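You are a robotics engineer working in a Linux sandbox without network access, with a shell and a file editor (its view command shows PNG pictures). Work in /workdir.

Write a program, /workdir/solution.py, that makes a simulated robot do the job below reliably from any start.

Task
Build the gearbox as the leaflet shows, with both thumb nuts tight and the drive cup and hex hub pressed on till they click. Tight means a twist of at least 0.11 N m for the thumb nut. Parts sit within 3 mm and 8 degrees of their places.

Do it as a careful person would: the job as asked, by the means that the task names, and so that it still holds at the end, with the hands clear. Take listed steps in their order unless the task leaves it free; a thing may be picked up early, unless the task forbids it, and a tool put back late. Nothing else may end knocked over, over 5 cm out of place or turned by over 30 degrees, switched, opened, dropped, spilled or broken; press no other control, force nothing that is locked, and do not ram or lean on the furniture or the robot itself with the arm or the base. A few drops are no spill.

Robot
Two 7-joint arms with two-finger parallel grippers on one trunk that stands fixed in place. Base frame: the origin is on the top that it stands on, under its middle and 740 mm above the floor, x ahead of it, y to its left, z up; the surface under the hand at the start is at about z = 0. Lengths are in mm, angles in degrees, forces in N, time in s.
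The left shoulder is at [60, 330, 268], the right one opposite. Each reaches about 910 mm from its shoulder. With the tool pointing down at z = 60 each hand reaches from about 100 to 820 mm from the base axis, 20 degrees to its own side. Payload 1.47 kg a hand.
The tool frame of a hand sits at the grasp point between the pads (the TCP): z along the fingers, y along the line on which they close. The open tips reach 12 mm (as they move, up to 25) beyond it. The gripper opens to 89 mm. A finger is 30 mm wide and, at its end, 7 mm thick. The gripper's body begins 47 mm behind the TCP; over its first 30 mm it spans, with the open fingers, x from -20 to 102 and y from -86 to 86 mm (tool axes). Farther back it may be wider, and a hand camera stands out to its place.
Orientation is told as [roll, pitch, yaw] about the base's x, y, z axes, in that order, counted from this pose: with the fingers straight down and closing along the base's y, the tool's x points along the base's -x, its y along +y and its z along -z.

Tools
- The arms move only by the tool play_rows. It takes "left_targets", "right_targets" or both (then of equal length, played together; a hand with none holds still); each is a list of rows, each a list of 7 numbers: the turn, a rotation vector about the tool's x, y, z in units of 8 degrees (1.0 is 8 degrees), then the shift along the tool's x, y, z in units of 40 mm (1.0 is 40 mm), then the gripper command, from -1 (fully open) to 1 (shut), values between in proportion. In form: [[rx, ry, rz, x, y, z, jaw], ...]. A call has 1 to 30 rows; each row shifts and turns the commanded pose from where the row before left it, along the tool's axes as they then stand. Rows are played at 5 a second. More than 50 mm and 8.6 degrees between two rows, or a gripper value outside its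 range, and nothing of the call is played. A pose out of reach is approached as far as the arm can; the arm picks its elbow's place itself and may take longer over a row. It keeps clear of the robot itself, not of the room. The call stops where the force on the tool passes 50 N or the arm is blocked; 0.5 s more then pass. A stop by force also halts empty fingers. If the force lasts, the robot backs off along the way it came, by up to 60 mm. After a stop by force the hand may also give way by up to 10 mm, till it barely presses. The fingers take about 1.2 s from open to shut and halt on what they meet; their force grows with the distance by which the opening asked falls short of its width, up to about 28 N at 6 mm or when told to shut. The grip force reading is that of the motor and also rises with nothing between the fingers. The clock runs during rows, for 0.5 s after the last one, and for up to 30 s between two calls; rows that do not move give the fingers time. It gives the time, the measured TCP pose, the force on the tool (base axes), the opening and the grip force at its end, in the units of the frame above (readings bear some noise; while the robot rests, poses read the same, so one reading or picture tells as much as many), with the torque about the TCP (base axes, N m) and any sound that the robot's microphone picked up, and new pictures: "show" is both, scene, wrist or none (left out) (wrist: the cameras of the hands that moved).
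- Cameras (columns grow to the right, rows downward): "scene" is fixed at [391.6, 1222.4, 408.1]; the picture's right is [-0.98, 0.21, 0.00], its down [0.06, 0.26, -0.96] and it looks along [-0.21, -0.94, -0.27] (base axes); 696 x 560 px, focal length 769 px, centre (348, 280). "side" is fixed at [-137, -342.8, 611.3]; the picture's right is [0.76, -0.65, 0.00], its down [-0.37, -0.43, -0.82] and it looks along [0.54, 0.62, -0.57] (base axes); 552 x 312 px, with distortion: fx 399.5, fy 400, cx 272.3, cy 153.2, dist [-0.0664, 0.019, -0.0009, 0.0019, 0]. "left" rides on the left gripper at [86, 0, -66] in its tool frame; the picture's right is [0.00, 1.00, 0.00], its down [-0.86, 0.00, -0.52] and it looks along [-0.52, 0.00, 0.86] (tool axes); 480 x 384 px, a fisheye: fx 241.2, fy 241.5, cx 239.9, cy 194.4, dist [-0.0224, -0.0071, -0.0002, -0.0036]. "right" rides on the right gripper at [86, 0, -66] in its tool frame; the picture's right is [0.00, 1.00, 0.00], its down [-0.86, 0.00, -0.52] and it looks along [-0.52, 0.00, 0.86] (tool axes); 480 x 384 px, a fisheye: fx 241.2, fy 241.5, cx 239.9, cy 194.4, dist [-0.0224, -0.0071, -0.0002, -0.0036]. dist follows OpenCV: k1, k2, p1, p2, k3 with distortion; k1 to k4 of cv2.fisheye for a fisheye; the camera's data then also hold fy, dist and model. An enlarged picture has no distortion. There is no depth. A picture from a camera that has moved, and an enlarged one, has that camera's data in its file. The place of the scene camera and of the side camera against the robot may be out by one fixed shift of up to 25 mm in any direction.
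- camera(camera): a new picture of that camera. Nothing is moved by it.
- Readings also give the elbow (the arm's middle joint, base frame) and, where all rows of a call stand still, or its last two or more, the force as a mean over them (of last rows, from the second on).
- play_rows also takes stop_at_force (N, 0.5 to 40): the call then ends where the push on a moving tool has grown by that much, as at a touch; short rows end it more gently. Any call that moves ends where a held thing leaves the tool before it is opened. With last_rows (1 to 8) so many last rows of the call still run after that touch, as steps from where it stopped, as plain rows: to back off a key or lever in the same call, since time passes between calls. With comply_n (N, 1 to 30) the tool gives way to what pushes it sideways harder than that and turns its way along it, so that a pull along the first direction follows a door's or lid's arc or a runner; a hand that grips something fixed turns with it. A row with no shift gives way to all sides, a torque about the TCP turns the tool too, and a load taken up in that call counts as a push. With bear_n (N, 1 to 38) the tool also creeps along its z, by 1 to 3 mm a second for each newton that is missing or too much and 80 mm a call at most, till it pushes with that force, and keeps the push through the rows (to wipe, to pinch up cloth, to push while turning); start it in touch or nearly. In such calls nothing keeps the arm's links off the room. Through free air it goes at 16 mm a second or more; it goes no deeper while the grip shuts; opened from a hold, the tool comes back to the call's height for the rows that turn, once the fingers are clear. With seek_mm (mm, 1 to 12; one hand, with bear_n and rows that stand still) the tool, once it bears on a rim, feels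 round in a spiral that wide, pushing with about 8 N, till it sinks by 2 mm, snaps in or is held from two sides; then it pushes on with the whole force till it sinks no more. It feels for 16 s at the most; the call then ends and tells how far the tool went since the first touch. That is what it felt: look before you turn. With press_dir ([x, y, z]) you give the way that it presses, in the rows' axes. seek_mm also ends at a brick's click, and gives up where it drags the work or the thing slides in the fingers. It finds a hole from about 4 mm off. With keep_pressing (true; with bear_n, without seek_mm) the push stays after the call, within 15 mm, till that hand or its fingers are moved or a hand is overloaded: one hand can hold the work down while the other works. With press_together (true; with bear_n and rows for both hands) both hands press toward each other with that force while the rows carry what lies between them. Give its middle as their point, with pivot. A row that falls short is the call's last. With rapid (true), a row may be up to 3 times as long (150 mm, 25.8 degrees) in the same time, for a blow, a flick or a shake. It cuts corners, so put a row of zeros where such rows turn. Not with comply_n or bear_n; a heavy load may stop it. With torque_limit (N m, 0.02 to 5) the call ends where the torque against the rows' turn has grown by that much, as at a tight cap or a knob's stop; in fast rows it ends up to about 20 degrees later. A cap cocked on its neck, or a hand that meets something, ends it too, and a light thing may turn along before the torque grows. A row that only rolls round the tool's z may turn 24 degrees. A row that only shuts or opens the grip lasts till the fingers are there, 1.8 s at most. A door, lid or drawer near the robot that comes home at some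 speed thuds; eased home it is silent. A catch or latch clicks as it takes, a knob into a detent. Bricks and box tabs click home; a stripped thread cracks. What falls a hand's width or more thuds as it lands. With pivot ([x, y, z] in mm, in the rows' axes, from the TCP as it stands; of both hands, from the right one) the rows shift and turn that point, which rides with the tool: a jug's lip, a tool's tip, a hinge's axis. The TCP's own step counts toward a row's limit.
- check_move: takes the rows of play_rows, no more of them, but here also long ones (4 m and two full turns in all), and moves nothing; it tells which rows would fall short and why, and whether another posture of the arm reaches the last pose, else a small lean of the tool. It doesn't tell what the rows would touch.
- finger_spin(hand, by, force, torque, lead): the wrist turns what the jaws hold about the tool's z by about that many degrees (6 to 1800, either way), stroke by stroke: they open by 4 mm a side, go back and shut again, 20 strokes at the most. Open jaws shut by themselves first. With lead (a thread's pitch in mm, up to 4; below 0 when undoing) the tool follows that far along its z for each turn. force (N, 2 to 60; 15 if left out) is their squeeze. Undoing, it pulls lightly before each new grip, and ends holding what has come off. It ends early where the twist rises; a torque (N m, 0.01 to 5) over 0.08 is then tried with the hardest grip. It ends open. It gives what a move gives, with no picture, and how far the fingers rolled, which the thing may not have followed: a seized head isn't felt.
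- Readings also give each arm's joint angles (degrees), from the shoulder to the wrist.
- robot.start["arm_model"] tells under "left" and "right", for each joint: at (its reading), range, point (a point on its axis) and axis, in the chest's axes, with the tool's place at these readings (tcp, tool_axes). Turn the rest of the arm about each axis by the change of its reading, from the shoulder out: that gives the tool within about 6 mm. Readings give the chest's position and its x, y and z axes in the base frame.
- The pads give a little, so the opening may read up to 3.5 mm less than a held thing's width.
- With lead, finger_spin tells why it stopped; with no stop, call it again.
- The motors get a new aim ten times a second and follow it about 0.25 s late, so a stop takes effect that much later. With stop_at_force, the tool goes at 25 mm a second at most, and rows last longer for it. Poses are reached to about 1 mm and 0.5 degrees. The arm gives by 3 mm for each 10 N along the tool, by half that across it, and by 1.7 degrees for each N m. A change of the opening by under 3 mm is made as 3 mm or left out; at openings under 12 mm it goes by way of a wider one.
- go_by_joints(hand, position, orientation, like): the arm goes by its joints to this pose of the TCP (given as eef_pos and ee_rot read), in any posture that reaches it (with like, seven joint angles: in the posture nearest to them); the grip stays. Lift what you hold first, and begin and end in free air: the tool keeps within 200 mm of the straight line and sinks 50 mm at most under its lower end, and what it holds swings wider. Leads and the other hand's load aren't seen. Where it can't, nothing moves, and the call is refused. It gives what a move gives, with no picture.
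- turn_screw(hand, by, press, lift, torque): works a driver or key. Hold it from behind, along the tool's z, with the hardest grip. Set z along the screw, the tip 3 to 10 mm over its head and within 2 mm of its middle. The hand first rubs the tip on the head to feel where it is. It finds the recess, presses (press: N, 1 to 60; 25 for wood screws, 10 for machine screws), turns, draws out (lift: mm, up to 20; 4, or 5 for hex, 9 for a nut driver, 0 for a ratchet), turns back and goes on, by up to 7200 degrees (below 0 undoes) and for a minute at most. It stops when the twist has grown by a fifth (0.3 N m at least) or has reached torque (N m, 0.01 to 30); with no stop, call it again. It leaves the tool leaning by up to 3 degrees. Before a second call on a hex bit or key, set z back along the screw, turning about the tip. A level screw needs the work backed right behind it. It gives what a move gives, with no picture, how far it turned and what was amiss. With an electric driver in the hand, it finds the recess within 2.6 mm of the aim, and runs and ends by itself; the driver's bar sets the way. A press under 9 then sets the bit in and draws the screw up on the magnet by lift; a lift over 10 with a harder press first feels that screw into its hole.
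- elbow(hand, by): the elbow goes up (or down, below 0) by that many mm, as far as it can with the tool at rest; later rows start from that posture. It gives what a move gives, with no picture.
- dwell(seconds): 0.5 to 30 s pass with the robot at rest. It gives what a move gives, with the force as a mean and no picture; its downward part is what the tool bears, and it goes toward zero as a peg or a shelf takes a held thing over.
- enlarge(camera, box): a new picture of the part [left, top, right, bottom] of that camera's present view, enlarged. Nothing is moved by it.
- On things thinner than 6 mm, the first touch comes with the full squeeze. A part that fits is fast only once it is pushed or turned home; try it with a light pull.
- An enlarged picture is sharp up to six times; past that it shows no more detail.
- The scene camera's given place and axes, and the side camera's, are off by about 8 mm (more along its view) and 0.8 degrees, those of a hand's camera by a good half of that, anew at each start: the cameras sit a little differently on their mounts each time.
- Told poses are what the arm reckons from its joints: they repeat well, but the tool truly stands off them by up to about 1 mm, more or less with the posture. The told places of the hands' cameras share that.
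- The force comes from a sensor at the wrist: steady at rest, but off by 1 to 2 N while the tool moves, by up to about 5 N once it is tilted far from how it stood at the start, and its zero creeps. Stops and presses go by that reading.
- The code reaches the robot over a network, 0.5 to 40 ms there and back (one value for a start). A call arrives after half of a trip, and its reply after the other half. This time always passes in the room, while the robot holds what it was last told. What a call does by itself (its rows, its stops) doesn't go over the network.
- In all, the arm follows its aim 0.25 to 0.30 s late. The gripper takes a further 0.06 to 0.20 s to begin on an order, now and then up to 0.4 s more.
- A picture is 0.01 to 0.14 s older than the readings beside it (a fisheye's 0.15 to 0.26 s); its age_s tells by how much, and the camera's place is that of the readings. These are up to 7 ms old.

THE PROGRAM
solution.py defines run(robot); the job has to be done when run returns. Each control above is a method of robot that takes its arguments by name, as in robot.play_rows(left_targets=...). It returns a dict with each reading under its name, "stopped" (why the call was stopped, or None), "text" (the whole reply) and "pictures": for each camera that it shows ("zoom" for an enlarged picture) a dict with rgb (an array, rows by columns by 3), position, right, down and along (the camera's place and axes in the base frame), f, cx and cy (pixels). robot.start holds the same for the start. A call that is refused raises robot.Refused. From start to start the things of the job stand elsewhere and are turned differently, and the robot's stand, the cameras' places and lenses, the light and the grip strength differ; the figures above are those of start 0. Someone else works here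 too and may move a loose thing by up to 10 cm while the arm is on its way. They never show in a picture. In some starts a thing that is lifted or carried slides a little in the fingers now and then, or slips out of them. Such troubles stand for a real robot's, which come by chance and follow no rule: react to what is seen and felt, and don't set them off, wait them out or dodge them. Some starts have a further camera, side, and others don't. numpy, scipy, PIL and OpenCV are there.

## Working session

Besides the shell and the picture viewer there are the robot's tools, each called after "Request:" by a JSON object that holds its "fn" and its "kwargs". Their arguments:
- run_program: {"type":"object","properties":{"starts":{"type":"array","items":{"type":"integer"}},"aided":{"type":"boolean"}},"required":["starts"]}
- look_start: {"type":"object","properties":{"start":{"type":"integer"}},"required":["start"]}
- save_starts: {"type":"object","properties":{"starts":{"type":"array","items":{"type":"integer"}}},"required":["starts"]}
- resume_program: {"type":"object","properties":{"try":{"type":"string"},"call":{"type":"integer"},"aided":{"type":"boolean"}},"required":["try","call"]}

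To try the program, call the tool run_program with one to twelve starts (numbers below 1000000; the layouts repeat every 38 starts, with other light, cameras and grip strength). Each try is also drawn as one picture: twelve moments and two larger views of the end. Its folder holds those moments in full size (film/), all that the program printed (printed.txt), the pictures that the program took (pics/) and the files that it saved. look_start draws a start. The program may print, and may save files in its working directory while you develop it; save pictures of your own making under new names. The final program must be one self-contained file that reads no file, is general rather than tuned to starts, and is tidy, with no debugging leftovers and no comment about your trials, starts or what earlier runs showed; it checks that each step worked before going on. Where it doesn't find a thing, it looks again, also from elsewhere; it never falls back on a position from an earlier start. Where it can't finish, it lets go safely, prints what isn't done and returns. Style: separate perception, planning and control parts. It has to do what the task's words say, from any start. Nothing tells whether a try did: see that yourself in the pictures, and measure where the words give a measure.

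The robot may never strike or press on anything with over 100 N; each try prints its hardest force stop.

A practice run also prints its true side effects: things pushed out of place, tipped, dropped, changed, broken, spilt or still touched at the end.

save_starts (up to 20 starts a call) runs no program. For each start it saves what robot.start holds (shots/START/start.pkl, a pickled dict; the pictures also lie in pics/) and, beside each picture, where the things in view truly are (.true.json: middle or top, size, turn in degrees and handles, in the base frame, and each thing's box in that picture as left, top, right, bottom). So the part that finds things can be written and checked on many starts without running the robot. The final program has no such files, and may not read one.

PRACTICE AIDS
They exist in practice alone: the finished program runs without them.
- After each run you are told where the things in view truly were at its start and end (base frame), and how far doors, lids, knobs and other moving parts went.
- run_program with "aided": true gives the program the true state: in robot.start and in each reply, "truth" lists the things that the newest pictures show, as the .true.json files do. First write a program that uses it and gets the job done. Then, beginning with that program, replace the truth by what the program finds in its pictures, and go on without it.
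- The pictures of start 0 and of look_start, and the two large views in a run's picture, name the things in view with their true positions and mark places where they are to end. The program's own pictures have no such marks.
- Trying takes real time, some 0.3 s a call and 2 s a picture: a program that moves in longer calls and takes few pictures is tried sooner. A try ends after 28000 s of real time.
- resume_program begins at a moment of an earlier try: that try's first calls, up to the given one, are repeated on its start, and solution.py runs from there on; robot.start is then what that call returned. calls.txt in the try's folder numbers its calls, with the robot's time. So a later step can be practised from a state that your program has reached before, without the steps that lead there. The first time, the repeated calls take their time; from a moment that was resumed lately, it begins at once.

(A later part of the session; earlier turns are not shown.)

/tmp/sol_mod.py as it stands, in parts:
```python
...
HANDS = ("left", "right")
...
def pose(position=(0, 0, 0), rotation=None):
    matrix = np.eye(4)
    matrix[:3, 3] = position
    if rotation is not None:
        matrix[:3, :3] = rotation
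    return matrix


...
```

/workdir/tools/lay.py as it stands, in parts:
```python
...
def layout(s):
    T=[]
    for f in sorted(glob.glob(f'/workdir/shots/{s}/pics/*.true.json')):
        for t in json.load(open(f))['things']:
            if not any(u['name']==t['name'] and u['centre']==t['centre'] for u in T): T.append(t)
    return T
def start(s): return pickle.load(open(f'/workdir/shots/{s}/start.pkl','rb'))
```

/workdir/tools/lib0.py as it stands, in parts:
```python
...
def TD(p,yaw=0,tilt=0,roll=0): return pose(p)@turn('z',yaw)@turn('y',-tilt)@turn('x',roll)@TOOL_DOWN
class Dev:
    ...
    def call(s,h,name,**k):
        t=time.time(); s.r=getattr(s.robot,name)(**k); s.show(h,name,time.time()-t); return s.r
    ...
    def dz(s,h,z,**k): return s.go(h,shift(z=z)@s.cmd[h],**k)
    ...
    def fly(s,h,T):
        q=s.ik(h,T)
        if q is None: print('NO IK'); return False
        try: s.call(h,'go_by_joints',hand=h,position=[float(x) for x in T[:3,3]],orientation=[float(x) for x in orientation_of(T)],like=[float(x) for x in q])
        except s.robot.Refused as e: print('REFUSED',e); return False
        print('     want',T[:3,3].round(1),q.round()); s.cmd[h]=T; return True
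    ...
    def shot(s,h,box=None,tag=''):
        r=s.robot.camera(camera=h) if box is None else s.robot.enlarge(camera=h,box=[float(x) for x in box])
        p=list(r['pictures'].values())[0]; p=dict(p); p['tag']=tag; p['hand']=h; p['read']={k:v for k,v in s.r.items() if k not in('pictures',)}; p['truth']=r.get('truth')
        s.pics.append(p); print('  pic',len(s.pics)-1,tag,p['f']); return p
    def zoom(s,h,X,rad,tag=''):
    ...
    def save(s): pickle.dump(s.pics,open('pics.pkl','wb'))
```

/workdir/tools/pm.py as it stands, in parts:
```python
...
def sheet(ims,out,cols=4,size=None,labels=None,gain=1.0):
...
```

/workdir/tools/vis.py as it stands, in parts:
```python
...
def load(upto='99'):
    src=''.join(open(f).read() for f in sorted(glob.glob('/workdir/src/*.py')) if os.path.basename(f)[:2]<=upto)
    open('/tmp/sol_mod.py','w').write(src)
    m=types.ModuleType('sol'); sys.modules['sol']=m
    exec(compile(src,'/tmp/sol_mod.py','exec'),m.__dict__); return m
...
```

```bash
cd /workdir; cat tools/lib0.py tools/lib1.py tools/b.sh tools/pm.py tools/lay.py
```

```text
import time, pickle, os
MOUNT=pose([86.3,0,-65.7],np.array([[0,1,0],[-.85584,0,-.51725],[-.51725,0,.85584]]).T)
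def TD(p,yaw=0,tilt=0,roll=0): return pose(p)@turn('z',yaw)@turn('y',-tilt)@turn('x',roll)@TOOL_DOWN
class Dev:
    def __init__(s,robot):
        s.robot=robot; s.r=robot.start; s.pics=[]; s.cmd={h:s.pose(h) for h in HANDS}
        s.jaw={h:(1 if s.r[h+'_grasp_force']>10 else float(np.clip(1-2*s.r[h+'_grip_width']/88.8,-1,1))) for h in HANDS}
        am=robot.start.get('arm_model') or pickle.load(open('/workdir/shots/9/start.pkl','rb'))['arm_model']
        s.K={h:Kinematics(am[h],np.array([0,0,268.])) for h in HANDS}
    def pose(s,h): return tool_pose(s.r[h+'_eef_pos'],s.r[h+'_ee_rot'])
    def rows(s,h,T1,step=40,astep=8):
        T=s.cmd[h]; rv=six_of(inverse(T)@T1)[3:]; d=T1[:3,3]-T[:3,3]
        n=int(max(1,np.ceil(np.linalg.norm(d)/step),np.ceil(np.linalg.norm(rv)/astep)))
        out=[];Rk=T[:3,:3]
        for k in range(n):
            out.append(list(rv/n/8)+list(Rk.T@d/n/40)+[s.jaw[h]])
            Rk=Rk@Rotation.from_rotvec(rv/n,degrees=True).as_matrix()
        return [[float(x) for x in r] for r in out]
    def call(s,h,name,**k):
        t=time.time(); s.r=getattr(s.robot,name)(**k); s.show(h,name,time.time()-t); return s.r
    def play(s,h,rows,**k): return s.call(h,'play_rows',**{h+'_targets':rows},**k)
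    def show(s,h,name,dt=0):
        r=s.r
        print(f" {name[:6]} t={r['time_s']} ({dt:.1f})",h[0],r[h+'_eef_pos'],r[h+'_ee_rot'],'F',r.get(h+'_mean force',r[h+'_force']),'T',r[h+'_ft_torque'],'w',r[h+'_grip_width'],r[h+'_grasp_force'],'q',[round(x) for x in r[h+'_joint angles']] if name=='go_by_joints' else '','STOP:'+r['stopped'] if r['stopped'] else '',[l for l in r['text'].split('\n') if not l.startswith(('left_','right_','time_s','chest','head')) and 'joints allow' not in l] or '')
    def go(s,h,T,step=40,astep=8,still=0,**k):
        rows=s.rows(h,T,step,astep)+[[0]*6+[s.jaw[h]]]*still
        while rows:
            r=s.play(h,rows[:30],**k); rows=rows[30:]
            if r['stopped']: break
        s.cmd[h]=T
        if r['stopped'] or 'out of reach' in r['text']: s.sync(h)
        return r
    def dz(s,h,z,**k): return s.go(h,shift(z=z)@s.cmd[h],**k)
    def sync(s,h):
        s.call(h,'dwell',seconds=0.5); s.cmd[h]=s.pose(h)
    def ik(s,h,T):
        best=None
        for sw in (0,30,-30,60,-60):
            q,ok=s.K[h].solve(T[None],s.K[h].seeds(T[None],sw))
            if ok[0] and s.K[h].slack(q)[0]>12: return q[0]
    def fly(s,h,T):
        q=s.ik(h,T)
        if q is None: print('NO IK'); return False
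        try: s.call(h,'go_by_joints',hand=h,position=[float(x) for x in T[:3,3]],orientation=[float(x) for x in orientation_of(T)],like=[float(x) for x in q])
        except s.robot.Refused as e: print('REFUSED',e); return False
        print('     want',T[:3,3].round(1),q.round()); s.cmd[h]=T; return True
    def grip(s,h,w,**k):
        s.jaw[h]=float(np.clip(1-2*w/88.8,-1,1)); return s.play(h,[[0,0,0,0,0,0,s.jaw[h]]],**k)
    def shot(s,h,box=None,tag=''):
        r=s.robot.camera(camera=h) if box is None else s.robot.enlarge(camera=h,box=[float(x) for x in box])
        p=list(r['pictures'].values())[0]; p=dict(p); p['tag']=tag; p['hand']=h; p['read']={k:v for k,v in s.r.items() if k not in('pictures',)}; p['truth']=r.get('truth')
        s.pics.append(p); print('  pic',len(s.pics)-1,tag,p['f']); return p
    def zoom(s,h,X,rad,tag=''):
        if h in HANDS:
            C=s.pose(h)@MOUNT; c=apply(inverse(C),X); r=np.hypot(*c[:2]); th=np.arctan2(r,c[2]); th*=1-.0224*th**2-.0071*th**4
            u=np.array([239.9,194.4])+241.2*th*c[:2]/r; w=241.2*rad/np.linalg.norm(c); W,H=480,384; wy=w
        else:
            p=s.robot.start['pictures'][h]; v=np.array(X)-p['position']; c=np.array([v@p['right'],v@p['down'],v@p['along']]); u=np.array([p['cx'],p['cy']])+p['f']*c[:2]/c[2]; H,W=p['rgb'].shape[:2]; wy=p['f']*rad/c[2]; w=wy*W/H
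        b=[max(0,u[0]-w),max(0,u[1]-wy),min(W,u[0]+w),min(H,u[1]+wy)]
        if b[2]-b[0]<8 or b[3]-b[1]<8: print('not in view',tag); return
        return s.shot(h,b,tag)
    def look(s,h,X,dist,yaw,tilt=0,off=8):
        T=TD([0,0,0],yaw,tilt); a=np.radians(31.1-off)
        T[:3,3]=np.array(X)-T[:3,:3]@([-np.sin(a)*dist,0,np.cos(a)*dist]+MOUNT[:3,3])
        ok=s.fly(h,T)
        if ok: s.call(h,'dwell',seconds=0.5)
        return ok
    def save(s): pickle.dump(s.pics,open('pics.pkl','wb'))
np.set_printoptions(suppress=True,precision=2,linewidth=200)
CORR={'right':nudge(np.array([2.92,1.57,3.46,-0.4146,-0.039,0.382])+np.r_[0,.34,-.56,0,0,0]),'left':np.eye(4)}
def upright(P): return pose(P[:3,3])@turn('z',heading(P[:3,0]))
class Ex(Dev):
    def meas(s,h,shape,guess,spread,tag='',frame=None,block=(),rad=None,reaches=(1.5,.8,.4,.2,.15),spins=(0,),view=None,centre=None):
        if view is None:
            p=s.zoom(h,apply(guess,shape.middle) if centre is None else centre,rad or max(22,shape.size*1.15),tag); view=View(p,CORR[h])
        bl=fingers(s.pose(h),s.r[h+'_grip_width'])+list(block); t=time.time()
        f=max((fit_shape(shape,[view],guess@turn('z',a),spread,reaches,frame,bl) for a in spins),key=lambda f:f.score)
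        print(f'   FIT {shape.name} {f.score:.2f} n={f.count}',six_of(f.pose),'moved',six_of(inverse(guess)@f.pose),round(time.time()-t,2))
        s.pics[-1].setdefault('fits',[]).append((shape.name,f.pose,view.pose,[(b.name,P) for b,P in bl])); s.view=view
        return f.pose
    def servo(s,h,T,n=3,tol=.15):
        for i in range(n):
            err=T@inverse(s.pose(h)); e=six_of(inverse(s.pose(h))@T); print('   err',e)
            if np.linalg.norm(e[:3])<tol and np.linalg.norm(e[3:])<.15: break
            s.go(h,err@s.cmd[h],still=2)
    def pick(s,h,shape,guess,yaw,tip,w,spins=(0,),at=(0,0),hover=22,spread=(2,2,.5,.2,.2,5)):
        s.grip(h,w+14); c=apply(guess,[*at,0]); top=guess[2,3]+shape.height
        s.fly(h,TD([*c[:2],max(top+hover+25,110)],yaw)); s.go(h,TD([*c[:2],top+hover+25],yaw),still=2)
        P=s.meas(h,shape,guess,spread,'pick',spins=spins,reaches=(2.5,1.5,.8,.4,.2,.15)); c=apply(P,[*at,0])
        if shape is COVER: yaw=yaw+wrap(heading(P[:3,0])-yaw,180)
        s.go(h,TD([*c[:2],top+hover+25],yaw)); T=TD([*c[:2],P[2,3]+tip+tip_reach(w)],yaw)
        s.go(h,T,step=15,still=2); s.servo(h,T,2,.3)
        s.grip(h,0); s.held=inverse(s.pose(h))@P; s.shape=shape; s.w=w
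        s.dz(h,max(30,95-tip),step=20)
    def hover(s,h,goal,z):
        return shift(z=z)@goal@inverse(s.held)
    def inhand(s,h,spins=(0,)):
        T=s.pose(h); P=s.meas(h,s.shape,T@s.held,(1,.5,1,.5,2,1),'held',frame=T@shift(z=20),spins=spins); s.held=inverse(T)@P
    def align(s,h,goal):
        """tool pose that puts held on goal with the least turn"""
        T=s.pose(h); P=T@s.held
        if s.shape is COVER: return goal@inverse(s.held)
        return pose(goal[:3,3],turn_onto(P[:3,2],goal[:3,2])@P[:3,:3])@inverse(s.held)
    def down(s,h,z,force=4,step=1.5): return s.go(h,shift(z=-z)@s.cmd[h],step=step,stop_at_force=force)
    def truth(s):
        r=s.robot.camera(camera='scene')
        for t in r.get('truth') or []:
            if t['name']!='leaflet': print('    T',t['name'],t['centre'],t['yaw'],t['tilt'],t['foot_top_z'],{k:v for k,v in t.items() if k not in('name','centre','yaw','tilt','foot_top_z','size','box')} or '')
cd /workdir; cat src/00_head.py src/10_solids.py src/15_kit.py src/20_view.py src/40_kin.py tools/lib0.py tools/lib1.py /tmp/main.py > solution.py; python -c "import solution"; date
import sys,pickle
from PIL import Image, ImageDraw
import numpy as np
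def sheet(ims,out,cols=4,size=None,labels=None,gain=1.0):
    ims=[Image.fromarray(np.clip(np.asarray(i,float)*gain,0,255).astype(np.uint8)) for i in ims]
    if size: ims=[i.resize((size,int(i.height*size/i.width)),Image.LANCZOS) for i in ims]
    w=max(i.width for i in ims);h=max(i.height for i in ims); rows=(len(ims)+cols-1)//cols
    M=Image.new('RGB',(w*cols,h*rows)); d=ImageDraw.Draw(M)
    for k,i in enumerate(ims):
        M.paste(i,((k%cols)*w,(k//cols)*h))
        if labels: d.text(((k%cols)*w+3,(k//cols)*h+3),str(labels[k]),fill=(255,255,0))
    M.save(out)
if __name__=='__main__':
    P=pickle.load(open(sys.argv[1]+'/pics.pkl','rb')); cols=int(sys.argv[2]); size=int(sys.argv[3]) or None
    idx=[]
    for a in sys.argv[4:]:
        idx+=list(range(int(a.split('-')[0]),int(a.split('-')[1])+1)) if '-' in a else [int(a)]
    idx=[i for i in idx if i<len(P)]
    sheet([P[i]['rgb'] for i in idx],'/workdir/v/a.png',cols,size,[f"{i} {P[i]['tag']}" for i in idx],1.3)
import pickle,json,glob,numpy as np
def layout(s):
    T=[]
    for f in sorted(glob.glob(f'/workdir/shots/{s}/pics/*.true.json')):
        for t in json.load(open(f))['things']:
            if not any(u['name']==t['name'] and u['centre']==t['centre'] for u in T): T.append(t)
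    return T
def start(s): return pickle.load(open(f'/workdir/shots/{s}/start.pkl','rb'))
```

View /workdir/start0/pics/000_scene.png

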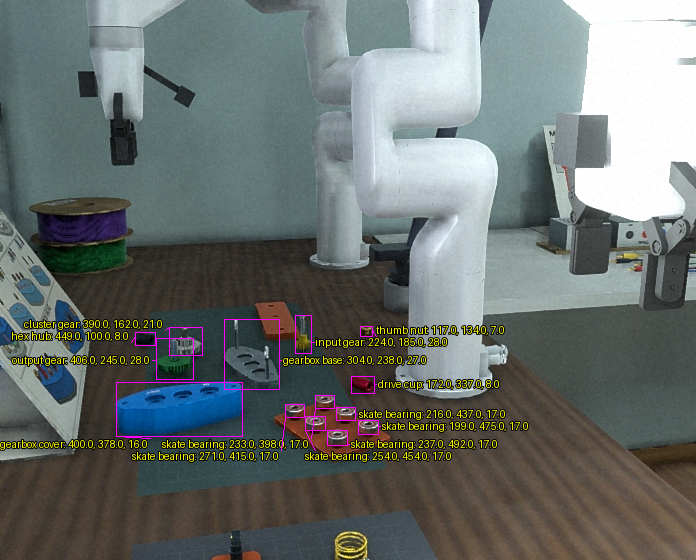

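```bash
cd /workdir; ls runs; ls runs/011_start0; python - <<'E'
import sys; sys.path.insert(0,'tools')
from lay import *
for t in layout(0): print(t)
s=start(0)
print(s.keys())
print({k:(v.keys()) for k,v in s['pictures'].items()})
print(s['text'])
E
cat tools/vis.py; nproc; free -g
```

```text
003_start0
004_start3
005_start9
006_start9
007_start9
008_start9
009_start9
010_start9
011_start0
011_start1
011_start12
011_start16
011_start2
011_start22
011_start25
011_start3
011_start31
011_start36
011_start37
011_start5
012_start9
013_start9
014_start9
015_start9
016_start9
017_start9
018_start9
calls.txt
film
film.png
pics
pics.pkl
printed.txt
solution.py
{'name': 'gearbox base', 'centre': [304.0, 238.0, 27.0], 'size': [144.0, 58.0, 54.0], 'yaw': -77.0, 'tilt': 0, 'foot_top_z': [0.0, 54.0], 'box': [17, 228, 59, 266]}
{'name': 'skate bearing', 'centre': [199.0, 475.0, 17.0], 'size': [22.0, 22.0, 7.0], 'yaw': -66.0, 'tilt': 0, 'foot_top_z': [13.0, 20.0], 'box': [86, 208, 98, 220]}
{'name': 'skate bearing', 'centre': [216.0, 437.0, 17.0], 'size': [22.0, 22.0, 7.0], 'yaw': -66.0, 'tilt': 0, 'foot_top_z': [13.0, 20.0], 'box': [74, 215, 85, 227]}
{'name': 'skate bearing', 'centre': [233.0, 398.0, 17.0], 'size': [22.0, 22.0, 7.0], 'yaw': -66.0, 'tilt': 0, 'foot_top_z': [13.0, 20.0], 'box': [64, 221, 74, 233]}
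{'name': 'skate bearing', 'centre': [237.0, 492.0, 17.0], 'size': [22.0, 22.0, 7.0], 'yaw': -66.0, 'tilt': 0, 'foot_top_z': [13.0, 20.0], 'box': [100, 226, 111, 237]}
{'name': 'skate bearing', 'centre': [254.0, 454.0, 17.0], 'size': [22.0, 22.0, 7.0], 'yaw': -66.0, 'tilt': 0, 'foot_top_z': [13.0, 20.0], 'box': [87, 232, 98, 243]}
{'name': 'skate bearing', 'centre': [271.0, 415.0, 17.0], 'size': [22.0, 22.0, 7.0], 'yaw': -66.0, 'tilt': 0, 'foot_top_z': [13.0, 20.0], 'box': [76, 237, 87, 248]}
{'name': 'input gear', 'centre': [224.0, 185.0, 28.0], 'size': [19.0, 19.0, 55.0], 'yaw': 62.0, 'tilt': 0, 'foot_top_z': [0.0, 55.0], 'box': [4, 211, 19, 230]}
{'name': 'cluster gear', 'centre': [390.0, 162.0, 21.0], 'size': [42.0, 42.0, 42.0], 'yaw': 3.0, 'tilt': 0, 'foot_top_z': [0.0, 42.0], 'box': [28, 256, 44, 275]}
{'name': 'output gear', 'centre': [406.0, 245.0, 28.0], 'size': [44.0, 44.0, 55.0], 'yaw': -132.0, 'tilt': 0, 'foot_top_z': [0.0, 55.0], 'box': [45, 265, 64, 289]}
{'name': 'gearbox cover', 'centre': [400.0, 378.0, 16.0], 'size': [144.0, 58.0, 33.0], 'yaw': 10.0, 'tilt': 0, 'foot_top_z': [0.0, 33.0], 'box': [68, 253, 107, 301]}
{'name': 'thumb nut', 'centre': [558.0, -24.0, 7.0], 'size': [18.0, 18.0, 13.0], 'yaw': 44.0, 'tilt': 0, 'foot_top_z': [0.0, 13.0], 'box': [27, 284, 32, 290]}
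{'name': 'thumb nut', 'centre': [117.0, 134.0, 7.0], 'size': [18.0, 18.0, 13.0], 'yaw': 76.0, 'tilt': 0, 'foot_top_z': [0.0, 13.0]}
{'name': 'drive cup', 'centre': [172.0, 337.0, 8.0], 'size': [16.0, 16.0, 26.0], 'yaw': -54.0, 'tilt': 90, 'foot_top_z': [0.0, 16.0], 'box': [37, 191, 47, 205]}
{'name': 'hex hub', 'centre': [449.0, 100.0, 8.0], 'size': [20.0, 17.0, 24.0], 'yaw': 61.0, 'tilt': 88, 'foot_top_z': [0.0, 17.0], 'box': [31, 268, 38, 279]}
{'name': 'bump stop', 'centre': [250.0, 765.0, 7.0], 'size': [13.0, 13.0, 13.0], 'yaw': -90.0, 'tilt': 0, 'foot_top_z': [0.0, 13.0], 'box': [253, 233, 261, 244]}
dict_keys(['stopped', 'text', 'time_s', 'left_eef_pos', 'left_ee_rot', 'left_force', 'left_ft_torque', 'left_grip_width', 'left_grasp_force', 'left_joint angles', 'left_elbow', 'right_eef_pos', 'right_ee_rot', 'right_force', 'right_ft_torque', 'right_grip_width', 'right_grasp_force', 'right_joint angles', 'right_elbow', 'chest position', 'chest axes', 'pictures', 'arm_model'])
{'scene': dict_keys(['position', 'right', 'down', 'along', 'f', 'cx', 'cy', 'age_s', 'rgb']), 'right': dict_keys(['position', 'right', 'down', 'along', 'f', 'cx', 'cy', 'fy', 'dist', 'model', 'age_s', 'rgb']), 'left': dict_keys(['position', 'right', 'down', 'along', 'f', 'cx', 'cy', 'fy', 'dist', 'model', 'age_s', 'rgb']), 'side': dict_keys(['position', 'right', 'down', 'along', 'f', 'cx', 'cy', 'fy', 'dist', 'model', 'age_s', 'rgb'])}
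time_s: 0.0
left_eef_pos: [68.3, 730.2, 247.9]
left_ee_rot: [-0.1, 0.0, 0.0]
left_force: [0.0, 0.0, 0.0]
left_ft_torque: [0.0, 0.0, 0.0]
left_grip_width: 88.7
left_grasp_force: 0.1
left_joint angles: [-87.4, -13.9, -1.3, 128.2, -0.4, 65.8, 91.5]
left_elbow: [58.0, 311.0, 565.1]
right_eef_pos: [461.7, 28.7, 277.1]
right_ee_rot: [0.1, -0.1, -0.1]
right_force: [0.0, 0.0, 0.0]
right_ft_torque: [0.0, 0.0, 0.0]
right_grip_width: 88.7
right_grasp_force: 0.1
right_joint angles: [36.2, 11.9, 6.3, 94.3, -1.4, 73.8, -137.2]
right_elbow: [146.0, -260.0, 543.9]
chest position: [0.1, 0.0, 267.8]
chest axes: [[1.0, 0.0, 0.0], [0.0, 1.0, 0.0], [0.0, 0.0, 1.0]]
import sys,pickle,glob,types,os
import numpy as np, cv2
sys.path.insert(0,'/workdir/tools')
from pm import sheet
def load(upto='99'):
    src=''.join(open(f).read() for f in sorted(glob.glob('/workdir/src/*.py')) if os.path.basename(f)[:2]<=upto)
    open('/tmp/sol_mod.py','w').write(src)
    m=types.ModuleType('sol'); sys.modules['sol']=m
    exec(compile(src,'/tmp/sol_mod.py','exec'),m.__dict__); return m
def overlay(S,view,items,zoom=1,blockers=(),gain=1.3):
    im=np.clip(view.rgb*gain,0,255).astype(np.uint8)
    if zoom!=1: im=cv2.resize(im,None,fx=zoom,fy=zoom,interpolation=cv2.INTER_CUBIC)
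    for shape,P in items:
        pts,px,n=S.drawn_edges(view,shape,S.inverse(view.pose)@P,blockers)
        for p in (px+.5)*zoom-.5: cv2.circle(im,tuple(int(round(x*16)) for x in p),10,(255,0,255),-1,cv2.LINE_AA,4)
    return im
def ortho(S,view,P,z,xr,yr,res=8,grid=5):
    X,Y=np.meshgrid(np.arange(*xr,1/res),np.arange(yr[1],yr[0],-1/res))
    im=np.clip(view.sample(view.project(S.apply(P,np.dstack([X,Y,0*X+z]))))*1.3,0,255).astype(np.uint8)
    for x in range(int(np.ceil(xr[0]/grid))*grid,int(xr[1]),grid):
        for y in range(int(np.ceil(yr[0]/grid))*grid,int(yr[1]),grid):
            cv2.circle(im,(int((x-xr[0])*res),int((yr[1]-y)*res)),2 if x%(2*grid)==0 and y%(2*grid)==0 else 1,(255,255,0) if x and y else (255,0,0),-1)
    return im
2
               total        used        free      shared  buff/cache   available
Mem:               3           0           3           0           0           3
Swap:              0           0           0
```

```bash
cd /workdir; python - <<'E'
import sys,pickle; sys.path.insert(0,'tools')
from pm import sheet
ims=[];lab=[]
for s in (0,12,22):
    P=pickle.load(open(f'runs/011_start{s}/pics.pkl','rb'))
    for i in (0,5): ims.append(P[i]['rgb']); lab.append(f'{s} {i}')
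sheet(ims,'v/a.png',2,720,lab,1.3)
E
cat /tmp/main.py | head -50; cat runs/011_start0/calls.txt | head -30; tail -30 runs/011_start0/solution.py
```

```text
def run(robot):
    import sys; sys.stdout=open('log.txt','w',buffering=1)
    d=Ex(robot); h='right'
    try: job(d,h)
    finally: d.save()
def corner(P,yaw,tilt,w):
    T=TD([0,0,0],yaw,tilt); T[:3,3]=np.array(P)-T[:3,:3]@[12*np.sign(tilt),0,tip_reach(w)-4]; return T
def cover(d,h,Cv,at):
    return d.meas(h,COVER,Cv,(2,2,.5,.2,.2,2),'cover',rad=60,centre=apply(Cv,at),reaches=(3,2,1.2,.6,.3,.2,.15))
def job(d,h):
    Cv=pose([228.1,-89.7,10.1])@turn('z',-170.7); z=47.6; l='left'
    d.grip(l,20); H=corner(apply(Cv,[STUDS[1],0,39]),100,-50,5)
    d.fly(l,shift(0,60,60)@H); d.go(l,shift(0,0,25)@H); d.go(l,H,step=10); d.grip(l,0)
    Cv=cover(d,h,Cv,[-40,0,33])
    c=apply(Cv,[STUDS[0],0,0]); y0=340; N=11; A=23.9
    d.play(h,[[0,0,-151/7/8,0,0,0,d.jaw[h]]]*7); d.cmd[h]=d.cmd[h]@turn('z',-151)
    T=TD([*c[:2],z+8+24.9],y0)
    op=1-2*22/88.8; d.jaw[h]=op
    d.go(h,T,step=10,still=1); n=N
    for k in range(13):
        print('STROKE',k,z)
        r=d.play(h,[[0]*6+[1]]+[[0,0,A/8,0,0,A*.8/360/40,1]]*N,torque_limit=.1); d.jaw[h]=1
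        back=(y0-r[h+'_ee_rot'][2])%360
        if r['stopped']:
            d.sync(h); r=d.play(h,[[0,0,3/8,0,0,0,1]]*4,torque_limit=.1); d.sync(h)
            if r['stopped']: break
            back=(y0-r[h+'_ee_rot'][2])%360
        z-=back*.8/360; n=int(back/23.9)+1
        T=TD([*c[:2],z+8+24.9],y0); e=T[2,3]-d.pose(h)[2,3]
        d.play(h,[[0]*6+[op]]+[[0,0,-back/n/8,0,0,0,op]]*n+([[0,0,0,0,0,-e/40,op]] if abs(e)>.7 else [])); d.jaw[h]=op; d.cmd[h]=d.pose(h)
    d.truth()
    for k in range(6):
        r=d.play(h,[[0,0,2/8,0,0,0,1]]+[[0]*6+[1]]*2)
        if 'crack' in r['text']: break
    r=d.play(h,[[0,0,5/8,0,0,0,1]]*4+[[0]*6+[1]]*2); d.truth()
    r=d.play(h,[[0,0,15/8,0,0,0,1]]*4+[[0]*6+[1]]*2); d.truth()
1 3.6 s go_by_joints
2 6.5 s go_by_joints
3 7.5 s dwell
4 7.5 s camera
5 7.5 s enlarge
6 7.5 s enlarge
7 7.5 s enlarge
8 7.5 s enlarge
9 7.5 s camera
10 7.6 s enlarge
11 7.6 s enlarge
12 7.6 s enlarge
13 7.6 s enlarge
        s.go(h,TD([*c[:2],top+hover+25],yaw)); T=TD([*c[:2],P[2,3]+tip+tip_reach(w)],yaw)
        s.go(h,T,step=15,still=2); s.servo(h,T,2,.3)
        s.grip(h,0); s.held=inverse(s.pose(h))@P; s.shape=shape; s.w=w
        s.dz(h,max(30,95-tip),step=20)
    def hover(s,h,goal,z):
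        return shift(z=z)@goal@inverse(s.held)
    def inhand(s,h,spins=(0,)):
        T=s.pose(h); P=s.meas(h,s.shape,T@s.held,(1,.5,1,.5,2,1),'held',frame=T@shift(z=20),spins=spins); s.held=inverse(T)@P
    def align(s,h,goal):
        """tool pose that puts held on goal with the least turn"""
        T=s.pose(h); P=T@s.held
        if s.shape is COVER: return goal@inverse(s.held)
        return pose(goal[:3,3],turn_onto(P[:3,2],goal[:3,2])@P[:3,:3])@inverse(s.held)
    def down(s,h,z,force=4,step=1.5): return s.go(h,shift(z=-z)@s.cmd[h],step=step,stop_at_force=force)
    def truth(s):
        r=s.robot.camera(camera='scene')
        for t in r.get('truth') or []:
            if t['name']!='leaflet': print('    T',t['name'],t['centre'],t['yaw'],t['tilt'],t['foot_top_z'],{k:v for k,v in t.items() if k not in('name','centre','yaw','tilt','foot_top_z','size','box')} or '')
def run(robot):
    t0=time.time(); d=Ex(robot)
    for h in sorted(HANDS,key=lambda h:abs(d.pose(h)[1,3])):
        s=1 if h=='left' else -1
        d.fly(h,TD([400,s*270,370],180))
    d.call(h,'dwell',seconds=.5)
    for h in HANDS:
        d.shot(h,None,'wide')
        for y in (110,):
            for x in (20,160,300): pass
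        for box in ((40,10,240,210),(240,10,440,210),(40,170,240,370),(240,170,440,370)): d.shot(h,box,'tile')
    d.save(); print('WALL',t0%10000,time.time()%10000,os.cpu_count(),os.getpid())
```

View /workdir/v/a.png

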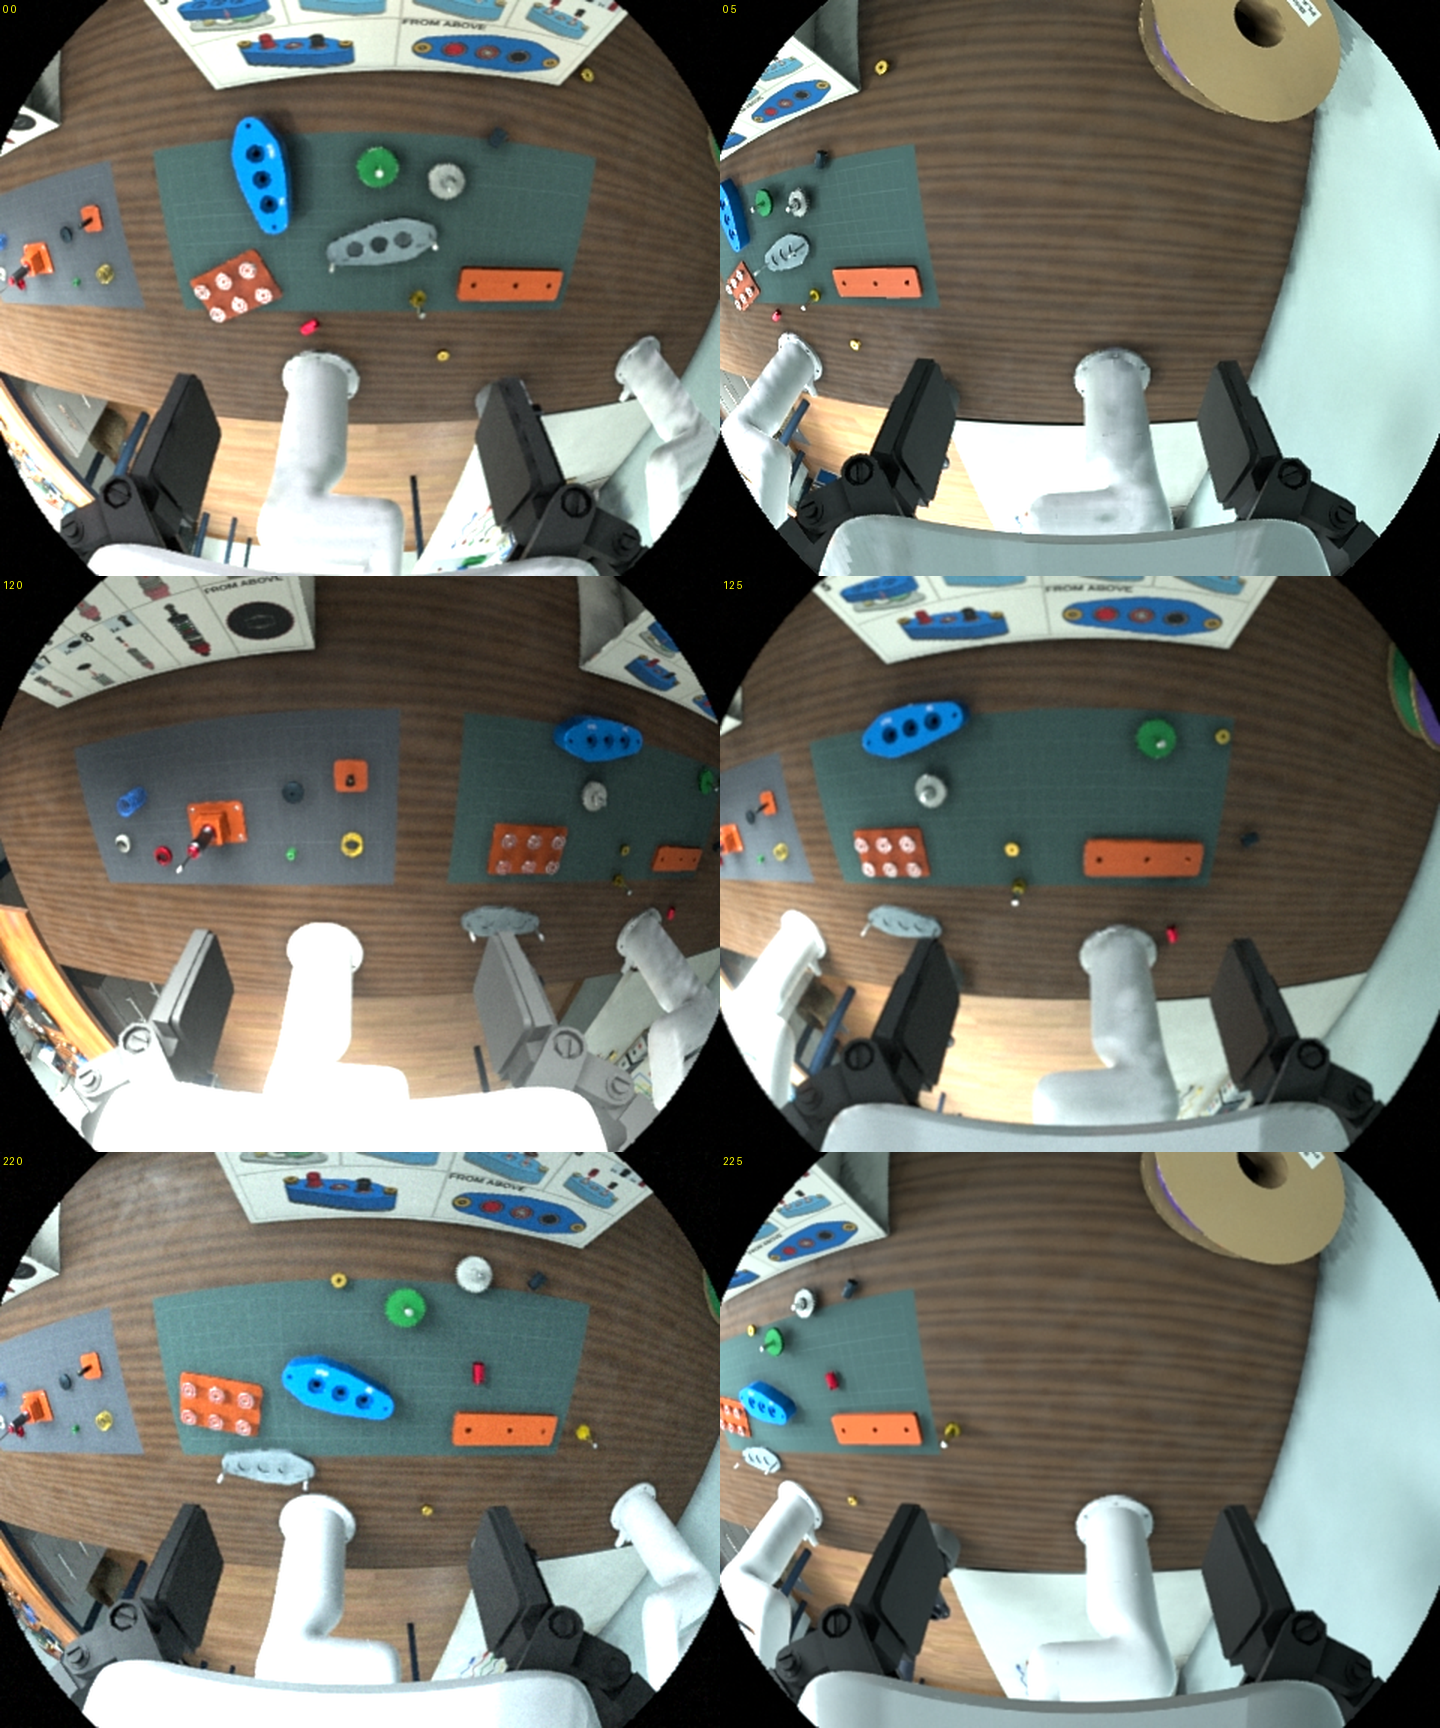

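```bash
cd /workdir; python - <<'E'
import sys,pickle; sys.path.insert(0,'tools')
from lay import *
P=pickle.load(open('runs/011_start0/pics.pkl','rb'))
for i in (0,1,4): print({k:(np.round(v,3).tolist() if k in('position','right','down','along','f','cx','cy') else '') for k,v in P[i].items() if k in('position','right','down','along','f','cx','cy')}, P[i]['rgb'].shape)
for s in range(38):
    L=layout(s); st=start(s)
    parts=[t for t in L if t['name'] in('gearbox base','input gear','cluster gear','output gear','gearbox cover','thumb nut','drive cup','hex hub','skate bearing')]
    ys=[t['centre'][1] for t in parts]
    print(s,'leaf',[(t['centre'][:2],t['yaw']) for t in L if t['name']=='leaflet'],'n',len(parts),'y',min(ys),max(ys),'oth',[(t['name'][:6],t['centre'][:2]) for t in L if t not in parts and t['name']!='leaflet'][:2],st['left_eef_pos'],st['right_eef_pos'])
E
```

```text
{'position': [486.6, 269.1, 435.9], 'right': [-0.004, -1.0, 0.001], 'down': [-0.856, 0.004, 0.516], 'along': [-0.516, 0.002, -0.856], 'f': 241.2, 'cx': 239.9, 'cy': 194.4} (384, 480, 3)
{'position': [486.6, 269.1, 435.9], 'right': [-0.004, -1.0, 0.001], 'down': [-0.856, 0.004, 0.516], 'along': [-0.516, 0.002, -0.856], 'f': 215.0, 'cx': 460.8, 'cy': 460.8} (480, 480, 3)
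{'position': [486.6, 269.1, 435.9], 'right': [-0.004, -1.0, 0.001], 'down': [-0.856, 0.004, 0.516], 'along': [-0.516, 0.002, -0.856], 'f': 210.2, 'cx': 28.9, 'cy': 28.9} (480, 480, 3)
0 leaf [] n 15 y -24.0 492.0 oth [('bump s', [250.0, 765.0])] [68.3, 730.2, 247.9] [461.7, 28.7, 277.1]
1 leaf [([630.0, 94.0], -89.0)] n 15 y -211.0 396.0 oth [] [480.3, 414.3, 237.1] [504.4, 24.0, 308.4]
2 leaf [([596.0, -270.0], -90.0)] n 15 y -498.0 100.0 oth [] [388.8, -48.2, 283.8] [445.0, -460.9, 247.2]
3 leaf [([529.0, 34.0], -91.0)] n 15 y -275.0 297.0 oth [] [423.8, 278.4, 277.5] [446.2, -123.0, 250.0]
4 leaf [([622.0, -10.0], -89.0)] n 15 y -260.0 206.0 oth [] [455.4, 82.6, 260.6] [485.0, -361.4, 294.3]
5 leaf [([619.0, -220.0], -90.0)] n 15 y -478.0 82.0 oth [] [458.4, -64.0, 216.2] [337.2, -438.0, 248.5]
6 leaf [] n 15 y -432.0 87.0 oth [('gear r', [245.0, -355.0])] [388.8, 37.7, 329.1] [439.8, -442.0, 244.7]
7 leaf [] n 15 y -587.0 -28.0 oth [('gear r', [245.0, -455.0])] [462.5, -29.2, 282.1] [391.6, -507.5, 283.3]
8 leaf [([612.0, -103.0], -89.0)] n 15 y -331.0 232.0 oth [] [460.7, 37.7, 268.7] [433.6, -293.9, 240.1]
9 leaf [([630.0, -69.0], -90.0)] n 15 y -327.0 136.0 oth [] [463.1, 4.7, 345.5] [462.2, -389.2, 275.8]
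10 leaf [([569.0, 30.0], -90.0)] n 15 y -239.0 330.0 oth [] [349.1, 478.1, 266.7] [458.8, 61.4, 236.9]
11 leaf [([598.0, -404.0], -97.0)] n 15 y -537.0 -41.0 oth [] [388.4, -49.3, 335.5] [429.7, -474.9, 237.8]
12 leaf [] n 15 y -508.0 62.0 oth [('gear r', [245.0, -355.0])] [462.1, 20.6, 323.3] [428.8, -476.3, 250.9]
13 leaf [] n 15 y 43.0 573.0 oth [('short ', [265.0, 780.0])] [68.3, 730.6, 309.9] [461.9, 22.8, 334.5]
14 leaf [([622.0, -368.0], -88.0)] n 15 y -518.0 -8.0 oth [] [387.4, -55.5, 285.9] [423.4, -481.1, 264.9]
15 leaf [] n 15 y -339.0 232.0 oth [('gear r', [245.0, -255.0])] [385.2, 72.5, 288.6] [398.2, -336.3, 267.5]
16 leaf [] n 15 y 32.0 555.0 oth [('short ', [265.0, 780.0])] [68.0, 730.1, 253.8] [388.4, 52.3, 303.8]
17 leaf [] n 15 y -542.0 -89.0 oth [('gear r', [245.0, -455.0])] [459.6, -53.2, 216.9] [321.8, -468.4, 260.8]
18 leaf [([622.0, 230.0], -88.0)] n 15 y 137.0 570.0 oth [] [68.2, 730.2, 341.7] [460.6, 43.6, 265.2]
19 leaf [([595.0, -185.0], -88.0)] n 15 y -316.0 233.0 oth [] [456.8, 73.6, 249.5] [411.4, -340.2, 262.4]
20 leaf [([624.0, 32.0], -88.0)] n 15 y -313.0 351.0 oth [] [474.9, 335.4, 261.7] [483.2, -91.0, 293.9]
21 leaf [] n 15 y -587.0 -7.0 oth [('gear r', [245.0, -455.0])] [454.0, -90.4, 296.3] [395.1, -515.0, 238.6]
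22 leaf [] n 15 y -94.0 503.0 oth [('bump s', [250.0, 765.0])] [68.2, 730.5, 245.7] [387.0, 60.2, 310.8]
23 leaf [] n 15 y -46.0 441.0 oth [('rod en', [360.0, 580.0])] [447.0, 467.3, 276.5] [463.2, 2.0, 312.9]
24 leaf [] n 15 y 36.0 561.0 oth [('gear r', [245.0, 145.0])] [67.6, 730.4, 321.8] [384.6, 73.8, 303.6]
25 leaf [([601.0, 55.0], -96.0)] n 15 y -214.0 278.0 oth [] [411.0, 212.8, 260.0] [372.4, -120.6, 339.4]
26 leaf [] n 15 y -500.0 -19.0 oth [('bearin', [280.0, -62.0])] [457.4, -68.7, 216.1] [416.3, -486.8, 257.8]
27 leaf [] n 15 y -578.0 -10.0 oth [('bearin', [256.0, -57.0])] [389.8, -37.5, 302.4] [345.5, -416.0, 334.8]
28 leaf [([623.0, 90.0], -92.0)] n 15 y -170.0 394.0 oth [] [424.5, 466.9, 341.8] [389.3, 39.7, 300.7]
29 leaf [] n 15 y -39.0 574.0 oth [('short ', [265.0, 780.0])] [68.6, 730.5, 260.3] [462.8, 9.5, 293.4]
30 leaf [([630.0, -12.0], -91.0)] n 15 y -336.0 311.0 oth [] [438.1, 244.4, 324.1] [448.5, -114.6, 270.3]
31 leaf [([622.0, 287.0], -92.0)] n 15 y -10.0 592.0 oth [] [68.2, 730.6, 291.7] [461.6, 34.5, 252.8]
32 leaf [] n 15 y -248.0 362.0 oth [('rod en', [360.0, 480.0])] [439.2, 303.6, 249.4] [388.3, -49.7, 332.0]
33 leaf [([618.0, 147.0], -92.0)] n 15 y -69.0 496.0 oth [] [68.5, 730.3, 344.5] [457.3, 70.0, 263.7]
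34 leaf [] n 15 y -583.0 -88.0 oth [('gear r', [245.0, -455.0])] [452.7, -92.2, 293.0] [299.5, -461.8, 271.0]
35 leaf [([597.0, 1.0], -88.0)] n 15 y -248.0 255.0 oth [] [412.4, 209.8, 301.1] [370.8, -126.2, 330.4]
36 leaf [([579.0, -162.0], -90.0)] n 15 y -451.0 152.0 oth [] [390.0, -37.9, 292.4] [345.5, -407.1, 331.3]
37 leaf [([554.0, -81.0], -89.0)] n 15 y -243.0 242.0 oth [] [423.1, 188.6, 247.2] [376.1, -108.6, 296.6]
```

```bash
cd /workdir; cat > /tmp/main.py <<'E'
def run(robot):
    import sys; sys.stdout=open('log.txt','w',buffering=1)
    d=Dev(robot)
    for h in sorted(HANDS,key=lambda h:abs(d.pose(h)[1,3])):
        s=1 if h=='left' else -1
        d.jaw[h]=1; d.dz(h,370-d.pose(h)[2,3]); d.fly(h,TD([400,s*290,370],180))
    d.call(h,'dwell',seconds=.5)
    seen=[]
    for h in HANDS:
        p=d.shot(h,None,'wide')
        for t in p['truth']:
            if not any(u['name']==t['name'] and u['centre']==t['centre'] for u in seen): seen.append(t)
    B=np.array([t['centre'] for t in seen if t['name']=='skate bearing'])
    todo=[t for t in seen if t['name'] not in('skate bearing','leaflet')]+[dict(name='bearings',centre=B.mean(0),size=[140,0,0])]
    for t in todo:
        h='left' if t['centre'][1]>0 else 'right'
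        d.zoom(h,np.array(t['centre'])+np.r_[np.random.uniform(-8,8,2),0],max(70,max(t['size'])*.58+20),t['name'])
    d.pics[0]['seen']=seen
    d.save()
E
bash tools/b.sh
```

```text
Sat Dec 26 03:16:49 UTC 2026
```

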